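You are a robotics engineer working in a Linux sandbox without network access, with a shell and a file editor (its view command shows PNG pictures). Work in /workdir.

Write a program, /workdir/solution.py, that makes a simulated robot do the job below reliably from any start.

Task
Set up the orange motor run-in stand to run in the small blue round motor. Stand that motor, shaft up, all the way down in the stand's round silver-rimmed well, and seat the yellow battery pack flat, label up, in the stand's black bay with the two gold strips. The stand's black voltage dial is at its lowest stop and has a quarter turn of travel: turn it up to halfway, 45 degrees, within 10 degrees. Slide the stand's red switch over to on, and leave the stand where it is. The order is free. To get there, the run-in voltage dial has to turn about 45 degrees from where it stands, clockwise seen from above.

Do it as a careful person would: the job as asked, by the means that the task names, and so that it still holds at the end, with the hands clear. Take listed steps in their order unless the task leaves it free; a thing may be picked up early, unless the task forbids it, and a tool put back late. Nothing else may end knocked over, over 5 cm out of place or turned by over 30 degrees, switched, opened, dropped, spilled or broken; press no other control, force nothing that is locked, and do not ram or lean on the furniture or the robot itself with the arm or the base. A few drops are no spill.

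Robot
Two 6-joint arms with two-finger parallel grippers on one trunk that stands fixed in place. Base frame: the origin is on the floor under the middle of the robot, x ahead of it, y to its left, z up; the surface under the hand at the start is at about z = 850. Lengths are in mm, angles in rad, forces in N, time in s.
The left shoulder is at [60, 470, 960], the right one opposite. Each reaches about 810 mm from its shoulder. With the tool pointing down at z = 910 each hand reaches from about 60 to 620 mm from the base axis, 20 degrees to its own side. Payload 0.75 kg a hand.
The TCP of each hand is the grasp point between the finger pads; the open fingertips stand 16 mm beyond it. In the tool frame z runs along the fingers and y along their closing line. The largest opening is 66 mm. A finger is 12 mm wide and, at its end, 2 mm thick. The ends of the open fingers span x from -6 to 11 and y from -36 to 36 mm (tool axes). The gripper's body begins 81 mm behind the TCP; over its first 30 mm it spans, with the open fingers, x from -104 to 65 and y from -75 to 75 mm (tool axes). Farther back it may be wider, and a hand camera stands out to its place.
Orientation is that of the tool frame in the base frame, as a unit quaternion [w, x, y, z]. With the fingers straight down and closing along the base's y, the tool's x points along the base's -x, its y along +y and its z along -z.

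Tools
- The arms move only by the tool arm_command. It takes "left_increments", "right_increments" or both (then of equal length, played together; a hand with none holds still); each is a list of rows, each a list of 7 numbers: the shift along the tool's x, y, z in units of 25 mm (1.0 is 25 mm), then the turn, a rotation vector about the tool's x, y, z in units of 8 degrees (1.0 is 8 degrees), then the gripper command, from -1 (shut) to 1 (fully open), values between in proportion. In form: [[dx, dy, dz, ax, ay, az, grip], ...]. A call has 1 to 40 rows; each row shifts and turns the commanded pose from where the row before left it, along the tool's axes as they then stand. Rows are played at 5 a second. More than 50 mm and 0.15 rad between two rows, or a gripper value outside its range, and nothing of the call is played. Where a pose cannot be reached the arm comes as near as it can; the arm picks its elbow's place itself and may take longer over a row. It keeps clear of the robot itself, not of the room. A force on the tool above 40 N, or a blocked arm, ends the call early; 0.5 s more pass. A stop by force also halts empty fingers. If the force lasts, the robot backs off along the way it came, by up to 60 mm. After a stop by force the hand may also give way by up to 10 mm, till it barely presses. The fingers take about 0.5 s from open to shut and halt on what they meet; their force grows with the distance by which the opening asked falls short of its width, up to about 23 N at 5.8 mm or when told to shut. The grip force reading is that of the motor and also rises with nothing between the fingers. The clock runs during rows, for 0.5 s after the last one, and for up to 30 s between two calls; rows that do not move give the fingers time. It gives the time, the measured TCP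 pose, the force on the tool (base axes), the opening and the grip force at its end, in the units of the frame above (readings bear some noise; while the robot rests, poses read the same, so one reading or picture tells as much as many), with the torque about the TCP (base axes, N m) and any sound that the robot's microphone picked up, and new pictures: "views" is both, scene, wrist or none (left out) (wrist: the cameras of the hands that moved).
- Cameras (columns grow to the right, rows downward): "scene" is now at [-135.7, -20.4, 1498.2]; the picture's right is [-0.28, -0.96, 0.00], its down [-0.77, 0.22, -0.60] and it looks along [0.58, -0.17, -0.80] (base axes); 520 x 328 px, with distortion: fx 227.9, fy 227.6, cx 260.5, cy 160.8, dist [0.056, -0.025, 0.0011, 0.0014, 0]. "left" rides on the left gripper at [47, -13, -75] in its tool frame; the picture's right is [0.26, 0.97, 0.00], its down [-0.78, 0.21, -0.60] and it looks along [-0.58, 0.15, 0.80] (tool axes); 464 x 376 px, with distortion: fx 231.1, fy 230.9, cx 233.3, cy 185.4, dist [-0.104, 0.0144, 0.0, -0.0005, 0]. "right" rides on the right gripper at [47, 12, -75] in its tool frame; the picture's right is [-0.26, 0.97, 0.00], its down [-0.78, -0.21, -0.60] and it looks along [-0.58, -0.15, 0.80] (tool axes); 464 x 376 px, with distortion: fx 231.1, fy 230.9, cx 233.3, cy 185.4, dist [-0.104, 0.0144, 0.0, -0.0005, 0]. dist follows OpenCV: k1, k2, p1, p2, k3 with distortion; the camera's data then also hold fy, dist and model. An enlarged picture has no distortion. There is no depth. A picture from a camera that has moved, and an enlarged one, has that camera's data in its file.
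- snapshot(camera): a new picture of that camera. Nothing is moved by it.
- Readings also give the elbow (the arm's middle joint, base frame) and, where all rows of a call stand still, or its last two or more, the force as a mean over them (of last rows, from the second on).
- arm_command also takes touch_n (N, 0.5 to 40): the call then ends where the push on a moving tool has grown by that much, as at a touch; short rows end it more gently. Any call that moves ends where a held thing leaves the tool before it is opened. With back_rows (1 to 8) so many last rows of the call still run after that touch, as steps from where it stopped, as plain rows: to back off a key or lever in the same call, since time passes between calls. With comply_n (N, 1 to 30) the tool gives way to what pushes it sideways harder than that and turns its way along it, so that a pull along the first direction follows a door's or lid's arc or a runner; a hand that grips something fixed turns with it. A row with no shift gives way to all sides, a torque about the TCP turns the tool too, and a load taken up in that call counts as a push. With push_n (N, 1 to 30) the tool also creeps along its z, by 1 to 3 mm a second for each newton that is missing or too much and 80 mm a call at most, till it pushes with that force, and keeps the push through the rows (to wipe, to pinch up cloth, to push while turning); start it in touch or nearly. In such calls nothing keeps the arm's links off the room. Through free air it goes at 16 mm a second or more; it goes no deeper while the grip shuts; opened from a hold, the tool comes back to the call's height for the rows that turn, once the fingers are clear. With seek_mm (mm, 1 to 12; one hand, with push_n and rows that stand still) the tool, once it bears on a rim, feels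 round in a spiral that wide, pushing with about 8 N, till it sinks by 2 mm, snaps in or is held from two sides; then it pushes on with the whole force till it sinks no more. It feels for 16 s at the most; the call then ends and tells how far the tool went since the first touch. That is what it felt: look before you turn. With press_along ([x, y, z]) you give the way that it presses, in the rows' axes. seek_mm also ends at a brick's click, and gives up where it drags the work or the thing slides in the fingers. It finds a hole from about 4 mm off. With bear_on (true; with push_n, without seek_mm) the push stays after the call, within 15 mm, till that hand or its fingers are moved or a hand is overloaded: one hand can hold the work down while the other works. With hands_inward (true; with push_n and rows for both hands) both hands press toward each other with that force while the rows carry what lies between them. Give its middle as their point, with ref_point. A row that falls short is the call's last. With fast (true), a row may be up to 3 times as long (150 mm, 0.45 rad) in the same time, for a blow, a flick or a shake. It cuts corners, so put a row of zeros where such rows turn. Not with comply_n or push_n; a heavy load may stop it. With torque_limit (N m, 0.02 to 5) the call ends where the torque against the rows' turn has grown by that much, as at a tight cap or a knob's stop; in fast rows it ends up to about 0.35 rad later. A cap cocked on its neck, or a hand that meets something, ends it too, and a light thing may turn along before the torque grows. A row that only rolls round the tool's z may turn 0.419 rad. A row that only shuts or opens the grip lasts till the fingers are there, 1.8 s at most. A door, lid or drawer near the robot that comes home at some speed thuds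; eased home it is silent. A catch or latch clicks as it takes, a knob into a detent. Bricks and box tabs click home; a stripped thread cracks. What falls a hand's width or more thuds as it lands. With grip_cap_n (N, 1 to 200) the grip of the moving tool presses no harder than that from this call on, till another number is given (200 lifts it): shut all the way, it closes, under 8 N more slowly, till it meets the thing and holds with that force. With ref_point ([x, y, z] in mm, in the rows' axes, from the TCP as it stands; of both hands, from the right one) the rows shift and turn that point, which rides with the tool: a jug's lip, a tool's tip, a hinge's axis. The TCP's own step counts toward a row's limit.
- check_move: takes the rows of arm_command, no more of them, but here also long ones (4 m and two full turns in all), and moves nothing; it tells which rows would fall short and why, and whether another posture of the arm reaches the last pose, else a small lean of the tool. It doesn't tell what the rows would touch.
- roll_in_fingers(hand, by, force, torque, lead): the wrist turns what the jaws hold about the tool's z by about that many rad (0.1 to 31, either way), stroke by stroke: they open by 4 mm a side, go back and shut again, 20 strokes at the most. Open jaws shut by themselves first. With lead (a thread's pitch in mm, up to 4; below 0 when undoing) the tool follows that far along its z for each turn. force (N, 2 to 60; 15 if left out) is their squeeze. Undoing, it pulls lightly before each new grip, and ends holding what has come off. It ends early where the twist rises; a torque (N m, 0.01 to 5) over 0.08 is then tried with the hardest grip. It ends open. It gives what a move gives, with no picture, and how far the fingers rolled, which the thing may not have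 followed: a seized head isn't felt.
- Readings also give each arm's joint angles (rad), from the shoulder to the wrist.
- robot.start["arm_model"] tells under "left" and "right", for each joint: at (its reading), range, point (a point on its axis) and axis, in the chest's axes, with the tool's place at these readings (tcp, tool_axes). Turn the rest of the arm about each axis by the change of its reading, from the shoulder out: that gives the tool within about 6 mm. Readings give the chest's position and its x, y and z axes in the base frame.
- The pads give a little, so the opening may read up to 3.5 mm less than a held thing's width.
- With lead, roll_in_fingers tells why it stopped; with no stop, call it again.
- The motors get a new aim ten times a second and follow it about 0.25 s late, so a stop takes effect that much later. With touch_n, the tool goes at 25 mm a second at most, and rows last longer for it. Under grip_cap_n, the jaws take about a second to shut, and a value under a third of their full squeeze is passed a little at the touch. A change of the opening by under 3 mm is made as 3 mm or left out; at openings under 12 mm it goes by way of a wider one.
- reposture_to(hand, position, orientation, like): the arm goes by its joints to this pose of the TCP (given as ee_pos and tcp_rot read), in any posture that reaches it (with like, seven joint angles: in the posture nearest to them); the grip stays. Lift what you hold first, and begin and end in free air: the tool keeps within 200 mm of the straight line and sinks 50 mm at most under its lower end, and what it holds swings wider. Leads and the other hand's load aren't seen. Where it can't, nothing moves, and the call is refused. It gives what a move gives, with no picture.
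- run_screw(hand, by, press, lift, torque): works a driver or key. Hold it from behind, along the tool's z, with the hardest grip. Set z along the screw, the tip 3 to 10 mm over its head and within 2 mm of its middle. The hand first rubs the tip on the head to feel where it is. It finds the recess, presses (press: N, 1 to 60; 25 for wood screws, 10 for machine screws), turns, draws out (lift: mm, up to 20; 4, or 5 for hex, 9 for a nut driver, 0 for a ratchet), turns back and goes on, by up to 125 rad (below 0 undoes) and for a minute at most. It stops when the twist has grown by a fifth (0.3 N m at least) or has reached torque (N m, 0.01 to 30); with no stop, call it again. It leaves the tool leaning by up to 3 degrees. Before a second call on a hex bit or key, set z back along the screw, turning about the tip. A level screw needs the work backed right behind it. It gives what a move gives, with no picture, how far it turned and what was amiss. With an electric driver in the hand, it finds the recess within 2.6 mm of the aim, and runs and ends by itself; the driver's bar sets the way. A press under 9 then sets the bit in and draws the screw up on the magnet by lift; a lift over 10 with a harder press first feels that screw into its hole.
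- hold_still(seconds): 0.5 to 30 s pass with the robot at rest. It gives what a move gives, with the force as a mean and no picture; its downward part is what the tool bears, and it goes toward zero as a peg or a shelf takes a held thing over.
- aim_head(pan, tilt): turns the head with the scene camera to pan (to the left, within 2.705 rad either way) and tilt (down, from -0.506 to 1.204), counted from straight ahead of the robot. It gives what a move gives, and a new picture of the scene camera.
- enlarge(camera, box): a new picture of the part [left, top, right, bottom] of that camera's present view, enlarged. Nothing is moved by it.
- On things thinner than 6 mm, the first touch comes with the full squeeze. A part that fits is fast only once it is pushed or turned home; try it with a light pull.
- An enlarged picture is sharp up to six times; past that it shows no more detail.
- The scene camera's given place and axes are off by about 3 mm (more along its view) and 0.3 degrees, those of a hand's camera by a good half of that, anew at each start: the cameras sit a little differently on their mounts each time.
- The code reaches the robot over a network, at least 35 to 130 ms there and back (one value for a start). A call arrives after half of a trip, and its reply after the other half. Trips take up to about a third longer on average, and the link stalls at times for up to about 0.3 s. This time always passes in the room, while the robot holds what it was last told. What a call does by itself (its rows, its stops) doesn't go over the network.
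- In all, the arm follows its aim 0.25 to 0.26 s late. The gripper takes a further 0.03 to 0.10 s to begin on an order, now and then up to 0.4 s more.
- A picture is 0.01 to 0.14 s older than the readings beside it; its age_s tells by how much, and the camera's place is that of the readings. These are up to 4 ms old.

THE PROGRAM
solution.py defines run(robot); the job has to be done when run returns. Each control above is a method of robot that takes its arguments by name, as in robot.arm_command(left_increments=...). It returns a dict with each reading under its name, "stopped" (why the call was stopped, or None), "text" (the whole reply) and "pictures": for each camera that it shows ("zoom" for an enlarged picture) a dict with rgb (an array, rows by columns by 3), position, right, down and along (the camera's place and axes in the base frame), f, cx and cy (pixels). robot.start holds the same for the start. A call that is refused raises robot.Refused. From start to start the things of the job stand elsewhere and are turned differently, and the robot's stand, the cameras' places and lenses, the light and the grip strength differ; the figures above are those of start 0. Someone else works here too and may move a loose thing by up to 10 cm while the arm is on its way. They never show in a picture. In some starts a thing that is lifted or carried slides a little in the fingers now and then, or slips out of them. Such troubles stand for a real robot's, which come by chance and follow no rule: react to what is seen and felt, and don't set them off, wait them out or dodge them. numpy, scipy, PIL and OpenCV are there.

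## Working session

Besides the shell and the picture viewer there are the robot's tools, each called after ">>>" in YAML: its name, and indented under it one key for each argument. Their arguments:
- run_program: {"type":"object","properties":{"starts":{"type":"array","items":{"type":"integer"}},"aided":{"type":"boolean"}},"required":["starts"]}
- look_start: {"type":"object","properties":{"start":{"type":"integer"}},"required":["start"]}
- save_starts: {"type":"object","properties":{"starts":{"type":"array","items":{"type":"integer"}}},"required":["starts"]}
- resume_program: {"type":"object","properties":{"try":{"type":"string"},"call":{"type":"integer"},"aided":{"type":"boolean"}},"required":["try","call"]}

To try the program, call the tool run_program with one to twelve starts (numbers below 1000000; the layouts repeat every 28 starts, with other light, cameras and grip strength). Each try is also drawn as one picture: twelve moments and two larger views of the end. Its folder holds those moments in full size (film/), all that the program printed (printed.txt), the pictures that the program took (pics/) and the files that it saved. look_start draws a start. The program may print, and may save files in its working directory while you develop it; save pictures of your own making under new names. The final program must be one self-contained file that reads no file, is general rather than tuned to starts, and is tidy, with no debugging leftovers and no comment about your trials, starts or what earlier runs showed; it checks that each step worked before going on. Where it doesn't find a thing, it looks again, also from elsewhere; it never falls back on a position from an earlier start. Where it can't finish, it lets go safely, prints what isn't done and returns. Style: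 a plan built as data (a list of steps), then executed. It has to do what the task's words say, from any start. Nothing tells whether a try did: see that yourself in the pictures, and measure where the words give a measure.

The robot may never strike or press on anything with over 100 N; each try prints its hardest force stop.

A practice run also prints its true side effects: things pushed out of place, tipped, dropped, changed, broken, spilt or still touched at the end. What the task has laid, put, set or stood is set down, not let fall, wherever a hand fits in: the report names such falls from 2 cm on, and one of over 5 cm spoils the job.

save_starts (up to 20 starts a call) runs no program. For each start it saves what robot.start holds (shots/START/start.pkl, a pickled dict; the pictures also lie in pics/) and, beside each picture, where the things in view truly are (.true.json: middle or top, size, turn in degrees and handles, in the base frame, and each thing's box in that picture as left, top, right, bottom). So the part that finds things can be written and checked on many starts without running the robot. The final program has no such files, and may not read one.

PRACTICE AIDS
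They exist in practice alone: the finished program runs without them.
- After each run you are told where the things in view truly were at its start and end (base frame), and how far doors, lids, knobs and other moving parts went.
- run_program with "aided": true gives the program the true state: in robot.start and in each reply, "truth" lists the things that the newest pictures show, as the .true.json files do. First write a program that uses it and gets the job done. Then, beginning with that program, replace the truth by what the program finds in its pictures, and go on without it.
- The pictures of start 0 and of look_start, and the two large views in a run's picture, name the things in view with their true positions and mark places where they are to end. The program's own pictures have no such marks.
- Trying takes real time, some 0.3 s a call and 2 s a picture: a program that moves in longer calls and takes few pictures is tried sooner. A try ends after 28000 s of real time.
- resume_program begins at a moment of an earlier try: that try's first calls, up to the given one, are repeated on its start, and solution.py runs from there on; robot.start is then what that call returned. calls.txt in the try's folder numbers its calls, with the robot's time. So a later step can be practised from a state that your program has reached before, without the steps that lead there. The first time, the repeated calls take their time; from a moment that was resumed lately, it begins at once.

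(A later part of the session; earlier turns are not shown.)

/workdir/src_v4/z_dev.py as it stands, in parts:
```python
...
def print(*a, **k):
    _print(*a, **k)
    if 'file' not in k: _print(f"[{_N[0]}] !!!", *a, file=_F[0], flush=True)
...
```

View /workdir/v/s115.png

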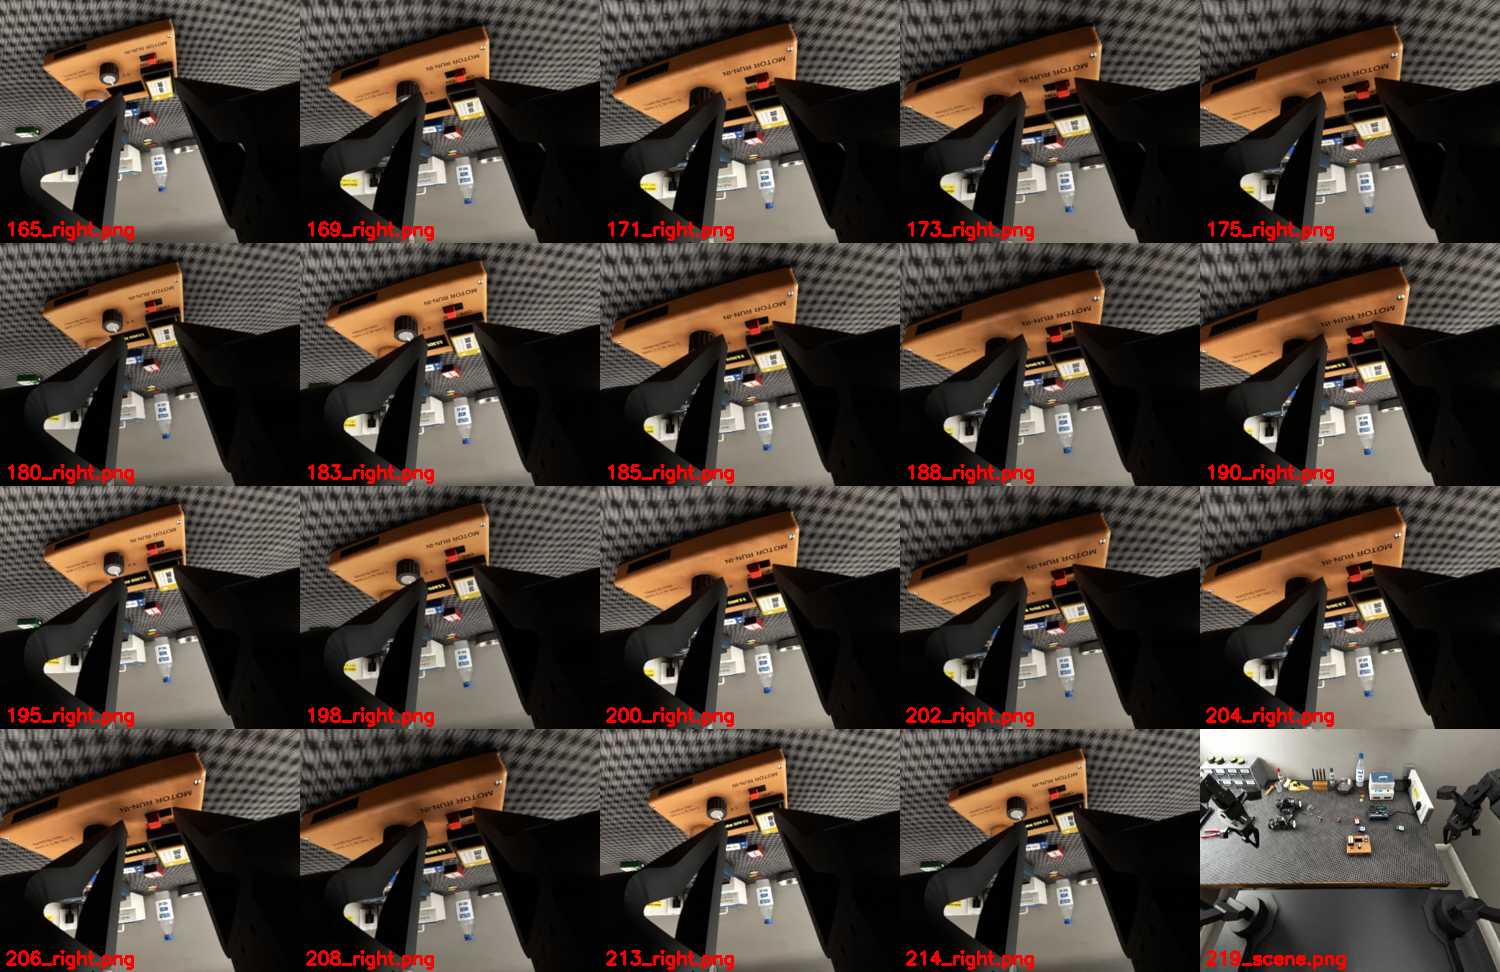

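```bash
cd /workdir && sed -n '150,160p' runs/021_start115/calls.txt; for s in 021_start112 021_start113 021_start114 021_start116 019_start58; do echo $s; tail -16 runs/$s/calls.txt | tr '\n' ';'; echo; done; python3 - <<'E'
import cv2,glob,numpy as np,os
d='runs/021_start115'
ims=[]
for n in (220,221,222,223,224):
    im=cv2.resize(cv2.imread(f'{d}/pics/{n}_zoom.png'),(430,270)); cv2.putText(im,str(n),(5,20),0,0.6,(0,0,255),2); ims.append(im)
fs=sorted(glob.glob(d+'/film/*.png')); print(fs[-3:])
im=cv2.imread(fs[-1]); h,w=im.shape[:2]; print(w,h)
c=im[int(h*.38):int(h*.58),int(w*.43):int(w*.63)]
ims.append(cv2.resize(c,(430,270),interpolation=cv2.INTER_CUBIC))
cv2.imwrite('v/s115b.png',np.vstack([np.hstack(ims[i:i+3]) for i in (0,3)]))
E
```

```text
150 147.4 s arm_command
151 147.6 s snapshot
152 148.9 s arm_command
153 149.0 s snapshot
154 150.1 s arm_command
155 150.2 s snapshot
156 152.7 s arm_command
157 154.3 s arm_command
158 157.4 s arm_command
159 157.5 s snapshot
160 157.7 s enlarge
021_start112
153 144.1 s snapshot;154 147.1 s arm_command;155 149.8 s arm_command;156 152.8 s arm_command;157 152.8 s snapshot;158 153.0 s enlarge;159 153.3 s snapshot;160 153.4 s enlarge;161 154.9 s arm_command;162 159.4 s arm_command;163 160.5 s aim_head;164 160.6 s enlarge;165 161.7 s enlarge;166 161.8 s enlarge;167 161.9 s enlarge;168 162.0 s enlarge;
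021_start113
143 132.9 s snapshot;144 136.2 s arm_command;145 137.9 s arm_command;146 141.0 s arm_command;147 141.1 s snapshot;148 141.3 s enlarge;149 141.5 s snapshot;150 141.8 s enlarge;151 143.3 s arm_command;152 148.2 s arm_command;153 149.3 s aim_head;154 149.5 s enlarge;155 150.7 s enlarge;156 150.9 s enlarge;157 151.1 s enlarge;158 151.3 s enlarge;
021_start114
147 126.2 s arm_command;148 128.6 s arm_command;149 131.6 s arm_command;150 131.6 s snapshot;151 131.7 s enlarge;152 131.8 s snapshot;153 132.0 s enlarge;154 133.4 s arm_command;155 138.0 s arm_command;156 139.0 s aim_head;157 139.2 s enlarge;158 140.1 s enlarge;159 141.2 s enlarge;160 141.2 s enlarge;161 141.4 s enlarge;162 141.4 s enlarge;
021_start116
178 166.0 s snapshot;179 168.8 s arm_command;180 170.4 s arm_command;181 173.4 s arm_command;182 173.5 s snapshot;183 173.7 s enlarge;184 173.8 s snapshot;185 174.0 s enlarge;186 175.2 s arm_command;187 179.5 s arm_command;188 180.6 s aim_head;189 180.7 s enlarge;190 181.8 s enlarge;191 182.0 s enlarge;192 182.1 s enlarge;193 182.3 s enlarge;
019_start58
165 144.6 s snapshot;166 147.4 s arm_command;167 149.8 s arm_command;168 152.8 s arm_command;169 152.8 s snapshot;170 153.0 s enlarge;171 153.1 s snapshot;172 153.2 s enlarge;173 154.4 s arm_command;174 159.0 s arm_command;175 160.1 s aim_head;176 160.2 s enlarge;177 161.2 s enlarge;178 161.3 s enlarge;179 161.4 s enlarge;180 161.5 s enlarge;
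['runs/021_start115/film/09_163s.png', 'runs/021_start115/film/10_181s.png', 'runs/021_start115/film/11_197s.png']
640 400
```

View /workdir/v/s115b.png

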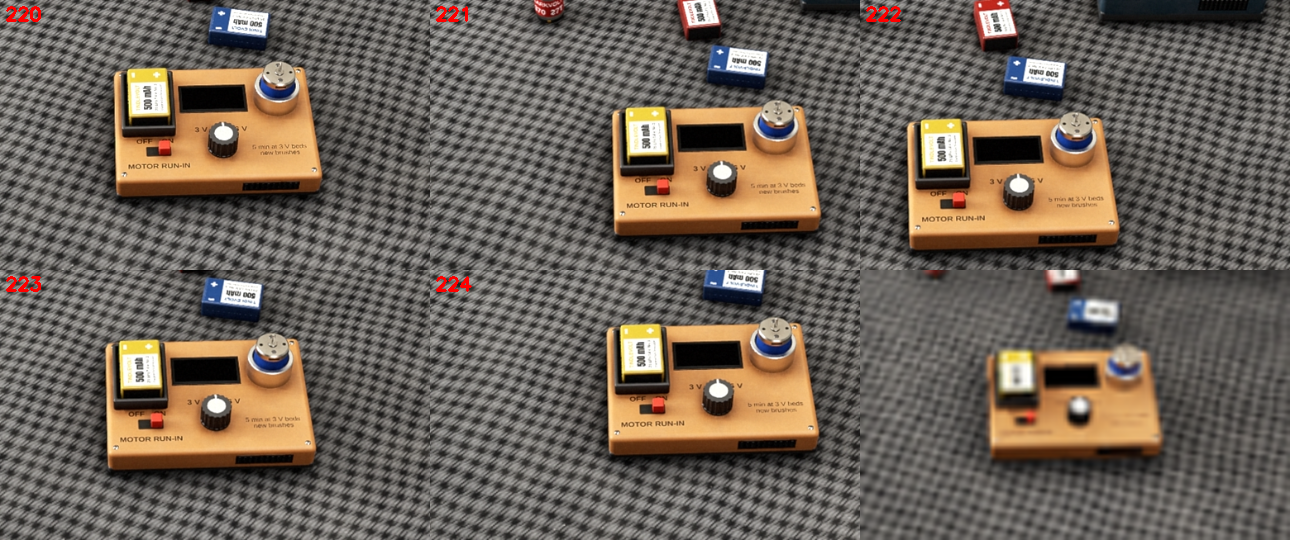

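```bash
cd /workdir && cp solution.py final_v4.py && cat > solution.py <<'E'
import cv2, numpy as np
def run(robot):
    ims = []
    for k in range(24):
        r = robot.hold_still(seconds=5)
        robot.snapshot(camera="scene")
        z = robot.enlarge(camera="scene", box=[230, 172, 317, 227])["pictures"]["zoom"]["rgb"]
        im = cv2.resize(z[..., ::-1], (260, 164))
        cv2.putText(im, f"{r['t']:.0f}", (5, 20), 0, 0.6, (0, 0, 255), 2)
        ims.append(im)
    cv2.imwrite("watch.png", np.vstack([np.hstack(ims[i:i + 6]) for i in range(0, 24, 6)]))
E
cat runs/021_start113/pics/$(ls runs/021_start113/pics | grep zoom.json | sort -n | tail -5 | head -1); echo; cat runs/021_start113/pics/$(ls runs/021_start113/pics | grep scene.json | sort -n | tail -1)
```

```text
{"position": [-131.6, 0.1, 1499.9], "right": [0.0013, -1.0, 0.0], "down": [-0.7843, -0.001, -0.6203], "along": [0.6203, 0.0008, -0.7843], "f": 1325.4, "cx": 178.8, "cy": 197.2, "age_s": 0.042}
{"position": [-131.6, 0.1, 1499.9], "right": [0.0013, -1.0, 0.0], "down": [-0.7843, -0.001, -0.6203], "along": [0.6203, 0.0008, -0.7843], "f": 267.1, "cx": 260.5, "cy": 160.8, "fy": 266.8, "dist": [0.056, -0.025, 0.0011, 0.0014, 0], "model": "radial", "age_s": 0.018}
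```

```bash
cd /workdir && sed -i 's/\[230, 172, 317, 227\]/[233, 124, 320, 179]/' solution.py && grep box solution.py
```

```text
        z = robot.enlarge(camera="scene", box=[233, 124, 320, 179])["pictures"]["zoom"]["rgb"]
```

>>> resume_program:
  try: "021_start113"
  call: 158

```text
start 113: the program ran to its end; ended at 295 s after 72 calls; force stops 0; side effects: none; picture: runs/023_start113/film.png
truly, at the start (base frame, mm): brushed motor middle [345.0, -164.0, 866.0], turned -86.0 degrees; run-in stand motor well top [420.0, -98.0, 876.0], turned -90.0 degrees; battery pack middle [309.0, 150.0, 858.0], turned -53.0 degrees; run-in stand pack bay top [414.0, 0.0, 878.0], turned -90.0 degrees; run-in voltage dial middle [374.0, -54.0, 884.0], turned to 0.0 degrees (shut 0.0, open 90.0); run-in stand switch middle [372.0, -3.0, 880.0], slid to 0.0 (shut 0.0, open 8.0); motor run-in stand middle [400.0, -50.0, 871.0], turned -90.0 degrees; battery pack middle [515.0, -80.0, 858.0], turned -10.0 degrees; battery pack middle [520.0, -350.0, 858.0], turned -20.0 degrees; charger mode dial middle [620.0, -220.0, 894.0], turned to 0.0 degrees (shut 0.0, open 90.0); battery pack middle [580.0, -50.0, 858.0], turned -82.0 degrees; charger start key middle [622.0, -258.0, 888.0], slid to -0.0 (shut 0.0, open 2.0); brushed motor middle [590.0, 80.0, 866.0], turned -90.0 degrees; pack charger middle [640.0, -210.0, 873.0], turned -90.0 degrees; cross wrench middle [615.0, 221.0, 854.0], turned -104.0 degrees
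truly, at the end (base frame, mm): brushed motor middle [420.0, -99.0, 892.0], turned -91.0 degrees; run-in stand motor well top [420.0, -98.0, 876.0], turned -90.0 degrees; battery pack middle [413.0, 0.0, 886.0], turned -90.0 degrees; run-in stand pack bay top [414.0, 0.0, 878.0], turned -90.0 degrees; run-in voltage dial middle [374.0, -54.0, 884.0], turned to 43.6 degrees (shut 0.0, open 90.0); run-in stand switch middle [372.0, -11.0, 880.0], slid to 8.0 (shut 0.0, open 8.0); ribbed front wheel middle [540.0, 400.0, 877.0], turned 0.0 degrees; front suspension arm middle [538.0, 437.0, 875.0], turned to -0.1 degrees (shut -2.0, open 11.0); battery pack middle [520.0, -350.0, 858.0], turned -20.0 degrees; front suspension arm middle [536.0, 514.0, 875.0], turned to -0.1 degrees (shut -2.0, open 11.0); motor shaft middle [420.0, -99.0, 913.0], turned to 78108.2 degrees (shut 0.0, open 360.0); ribbed front wheel middle [538.0, 548.0, 877.0], turned -3.0 degrees
truly, parts that move: run-in voltage dial turns from 0 (shut) to 90 (open) degrees: 0 at the start, 0 to 43.6 on the way, 43.6 at the end; run-in stand switch slides from 0 (shut) to 8 (open) mm: 0 at the start, 0 to 8 on the way, 8 at the end; charger mode dial turns from 0 (shut) to 90 (open) degrees: 0 at the start, 0 to 0 on the way, 0 at the end; charger start key slides from 0 (shut) to 2 (open) mm: -0 at the start, -0 to -0 on the way, -0 at the end; front suspension arm turns from -2 (shut) to 11 (open) degrees: -0.1 at the start, -0.1 to -0.1 on the way, -0.1 at the end; front suspension arm turns from -2 (shut) to 11 (open) degrees: -0.1 at the start, -0.1 to -0.1 on the way, -0.1 at the end; front suspension arm turns from -2 (shut) to 11 (open) degrees: -0.1 at the start, -0.1 to -0.1 on the way,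 -0.1 at the end; motor shaft turns from 0 (shut) to 360 (open) degrees: 31281.8 at the start, 31281.8 to 78108.2 on the way, 78108.2 at the end
```

```bash
cd /workdir && cp final_v4.py solution.py && md5sum solution.py && ls runs/023_start113
```

```text
206029ede65089de4cefa9f9bb8f8719  solution.py
calls.txt
film
film.png
pics
printed.txt
solution.py
watch.png
```

View /workdir/runs/023_start113/watch.png

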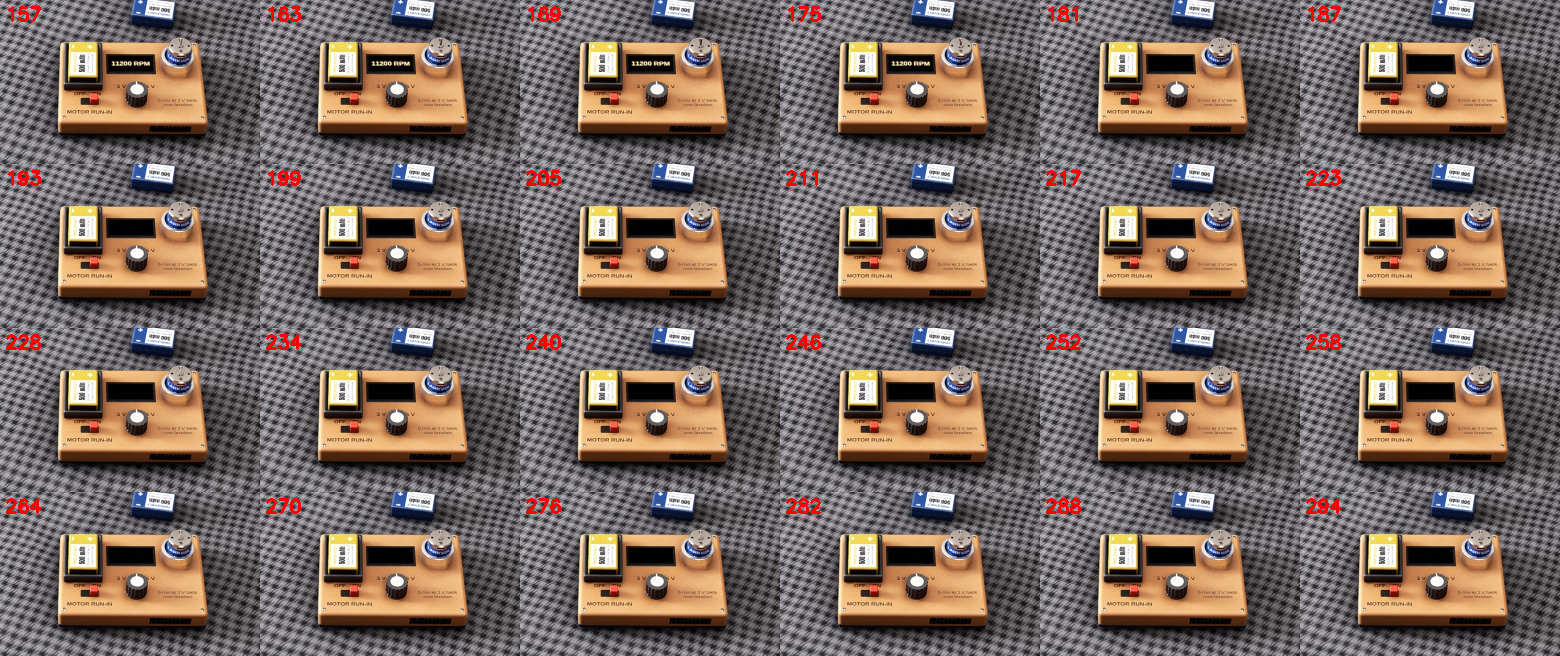

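```bash
cd /workdir && grep -n "slider" src/z_dev.py | head; for d in runs/01[3489]_*; do echo -n "$(basename $d): "; grep -i "slider" $d/dev.txt | sed -E 's/.*slider[^0-9-]*(-?[0-9.]+).*/\1/' | tr '\n' ' '; echo; done | awk '{printf "%s | ", $0; if (NR%3==0) print ""}'; python3 - <<'E'
import cv2,numpy as np
d='runs/021_start115'
ims=[]
for n in (166,181,196,215):
    im=cv2.resize(cv2.imread(f'{d}/pics/{n}_zoom.png'),(370,300)); cv2.putText(im,str(n),(5,20),0,0.6,(0,0,255),2); ims.append(im)
cv2.imwrite('v/s115c.png',np.hstack(ims))
E
```

```text
64:_wrap(Job, 'slider', lambda s, o, *a: round(o, 1))
013_start10: 0.6 8.0 7.8 8.6  | 013_start11: -0.0 7.8 8.0 8.0  | 013_start12: -0.0 7.8 7.8 8.2  | 
013_start13: -0.4 7.8 7.8 8.2  | 013_start15: -0.2 8.0 7.8 8.0  | 013_start6: -0.0 7.4 7.4 8.6  | 
013_start8: -0.2 6.2 7.8 7.8 8.4  | 013_start9: -0.0 8.0 7.8 8.0  | 014_start0: -0.0 8.0 8.0 8.2  | 
014_start1: -0.2 7.8 7.6 7.8  | 014_start14: -0.4 7.6 7.6 8.2  | 014_start16: -0.0 8.0 8.0 8.2  | 
014_start17: -0.4 7.8 8.0 8.2  | 014_start18: -0.0 7.8 7.8 8.2  | 014_start19: -0.0 8.0 8.0 8.4  | 
014_start2: -0.0 7.8 8.0 8.0  | 014_start3: -0.2 7.8 7.8 8.0  | 014_start4: -0.2 7.8 7.8 8.2  | 
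014_start5: -0.0 8.0 8.0 8.2  | 014_start7: -0.2 7.8 7.8 8.8  | 018_start40: -0.0 8.0 8.0 8.4  | 
018_start41: -0.2 7.6 7.6 7.8  | 018_start42: -0.0 7.8 7.6 8.2  | 018_start43: -0.4 8.0 8.0 7.8  | 
018_start48: -0.2 7.8 7.8 8.0  | 018_start49: -0.2 7.2 7.2 8.0  | 018_start50: -0.0 8.0 8.0 8.0  | 
018_start51: -0.0 8.0 8.0 7.8  | 018_start52: -0.0 8.0 8.0 7.8  | 018_start53: 0.2 7.8 7.8 8.2  | 
018_start54: -0.0 8.0 8.0 8.4  | 018_start55: -0.0 7.8 7.8 8.0  | 019_start56: -0.0 7.8 7.8 8.2  | 
019_start57: -0.2 7.8 8.0 7.8  | 019_start58: -0.0 7.0 8.0 7.8 8.2  | 019_start59: -0.2 7.8 7.8 7.8  | 
019_start60: -0.0 8.2 8.0 7.8  | 019_start61: -0.2 7.8 7.8 8.0  | 019_start62: -0.2 7.8 8.0 8.8  | 
019_start63: -0.0 8.0 7.8 8.2  | 019_start64: 0.2 8.0 8.0 7.6  | 019_start65: -0.2 7.8 8.0 8.2  | 
019_start66: -0.0 7.8 8.0 8.4  | 019_start67: -0.0 8.0 7.8 8.2  | 
```

View /workdir/v/s115c.png

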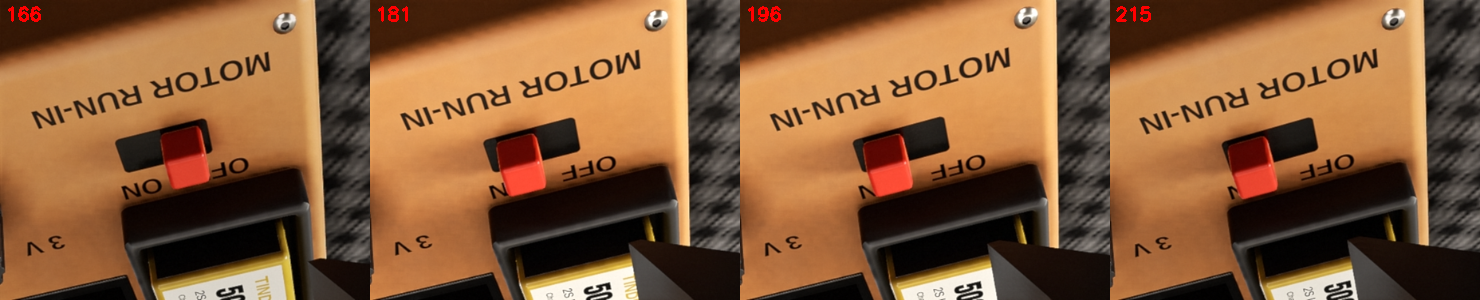

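```bash
cd /workdir && n=0; for d in runs/02[012]_*; do cmp -s $d/solution.py solution.py && n=$((n+1)); done; echo "identical to the file run in $n tries"; python3 -c "import solution; print(solution.run)"
```

```text
identical to the file run in 28 tries
<function run at 0x7fc05b8c20c0>
```

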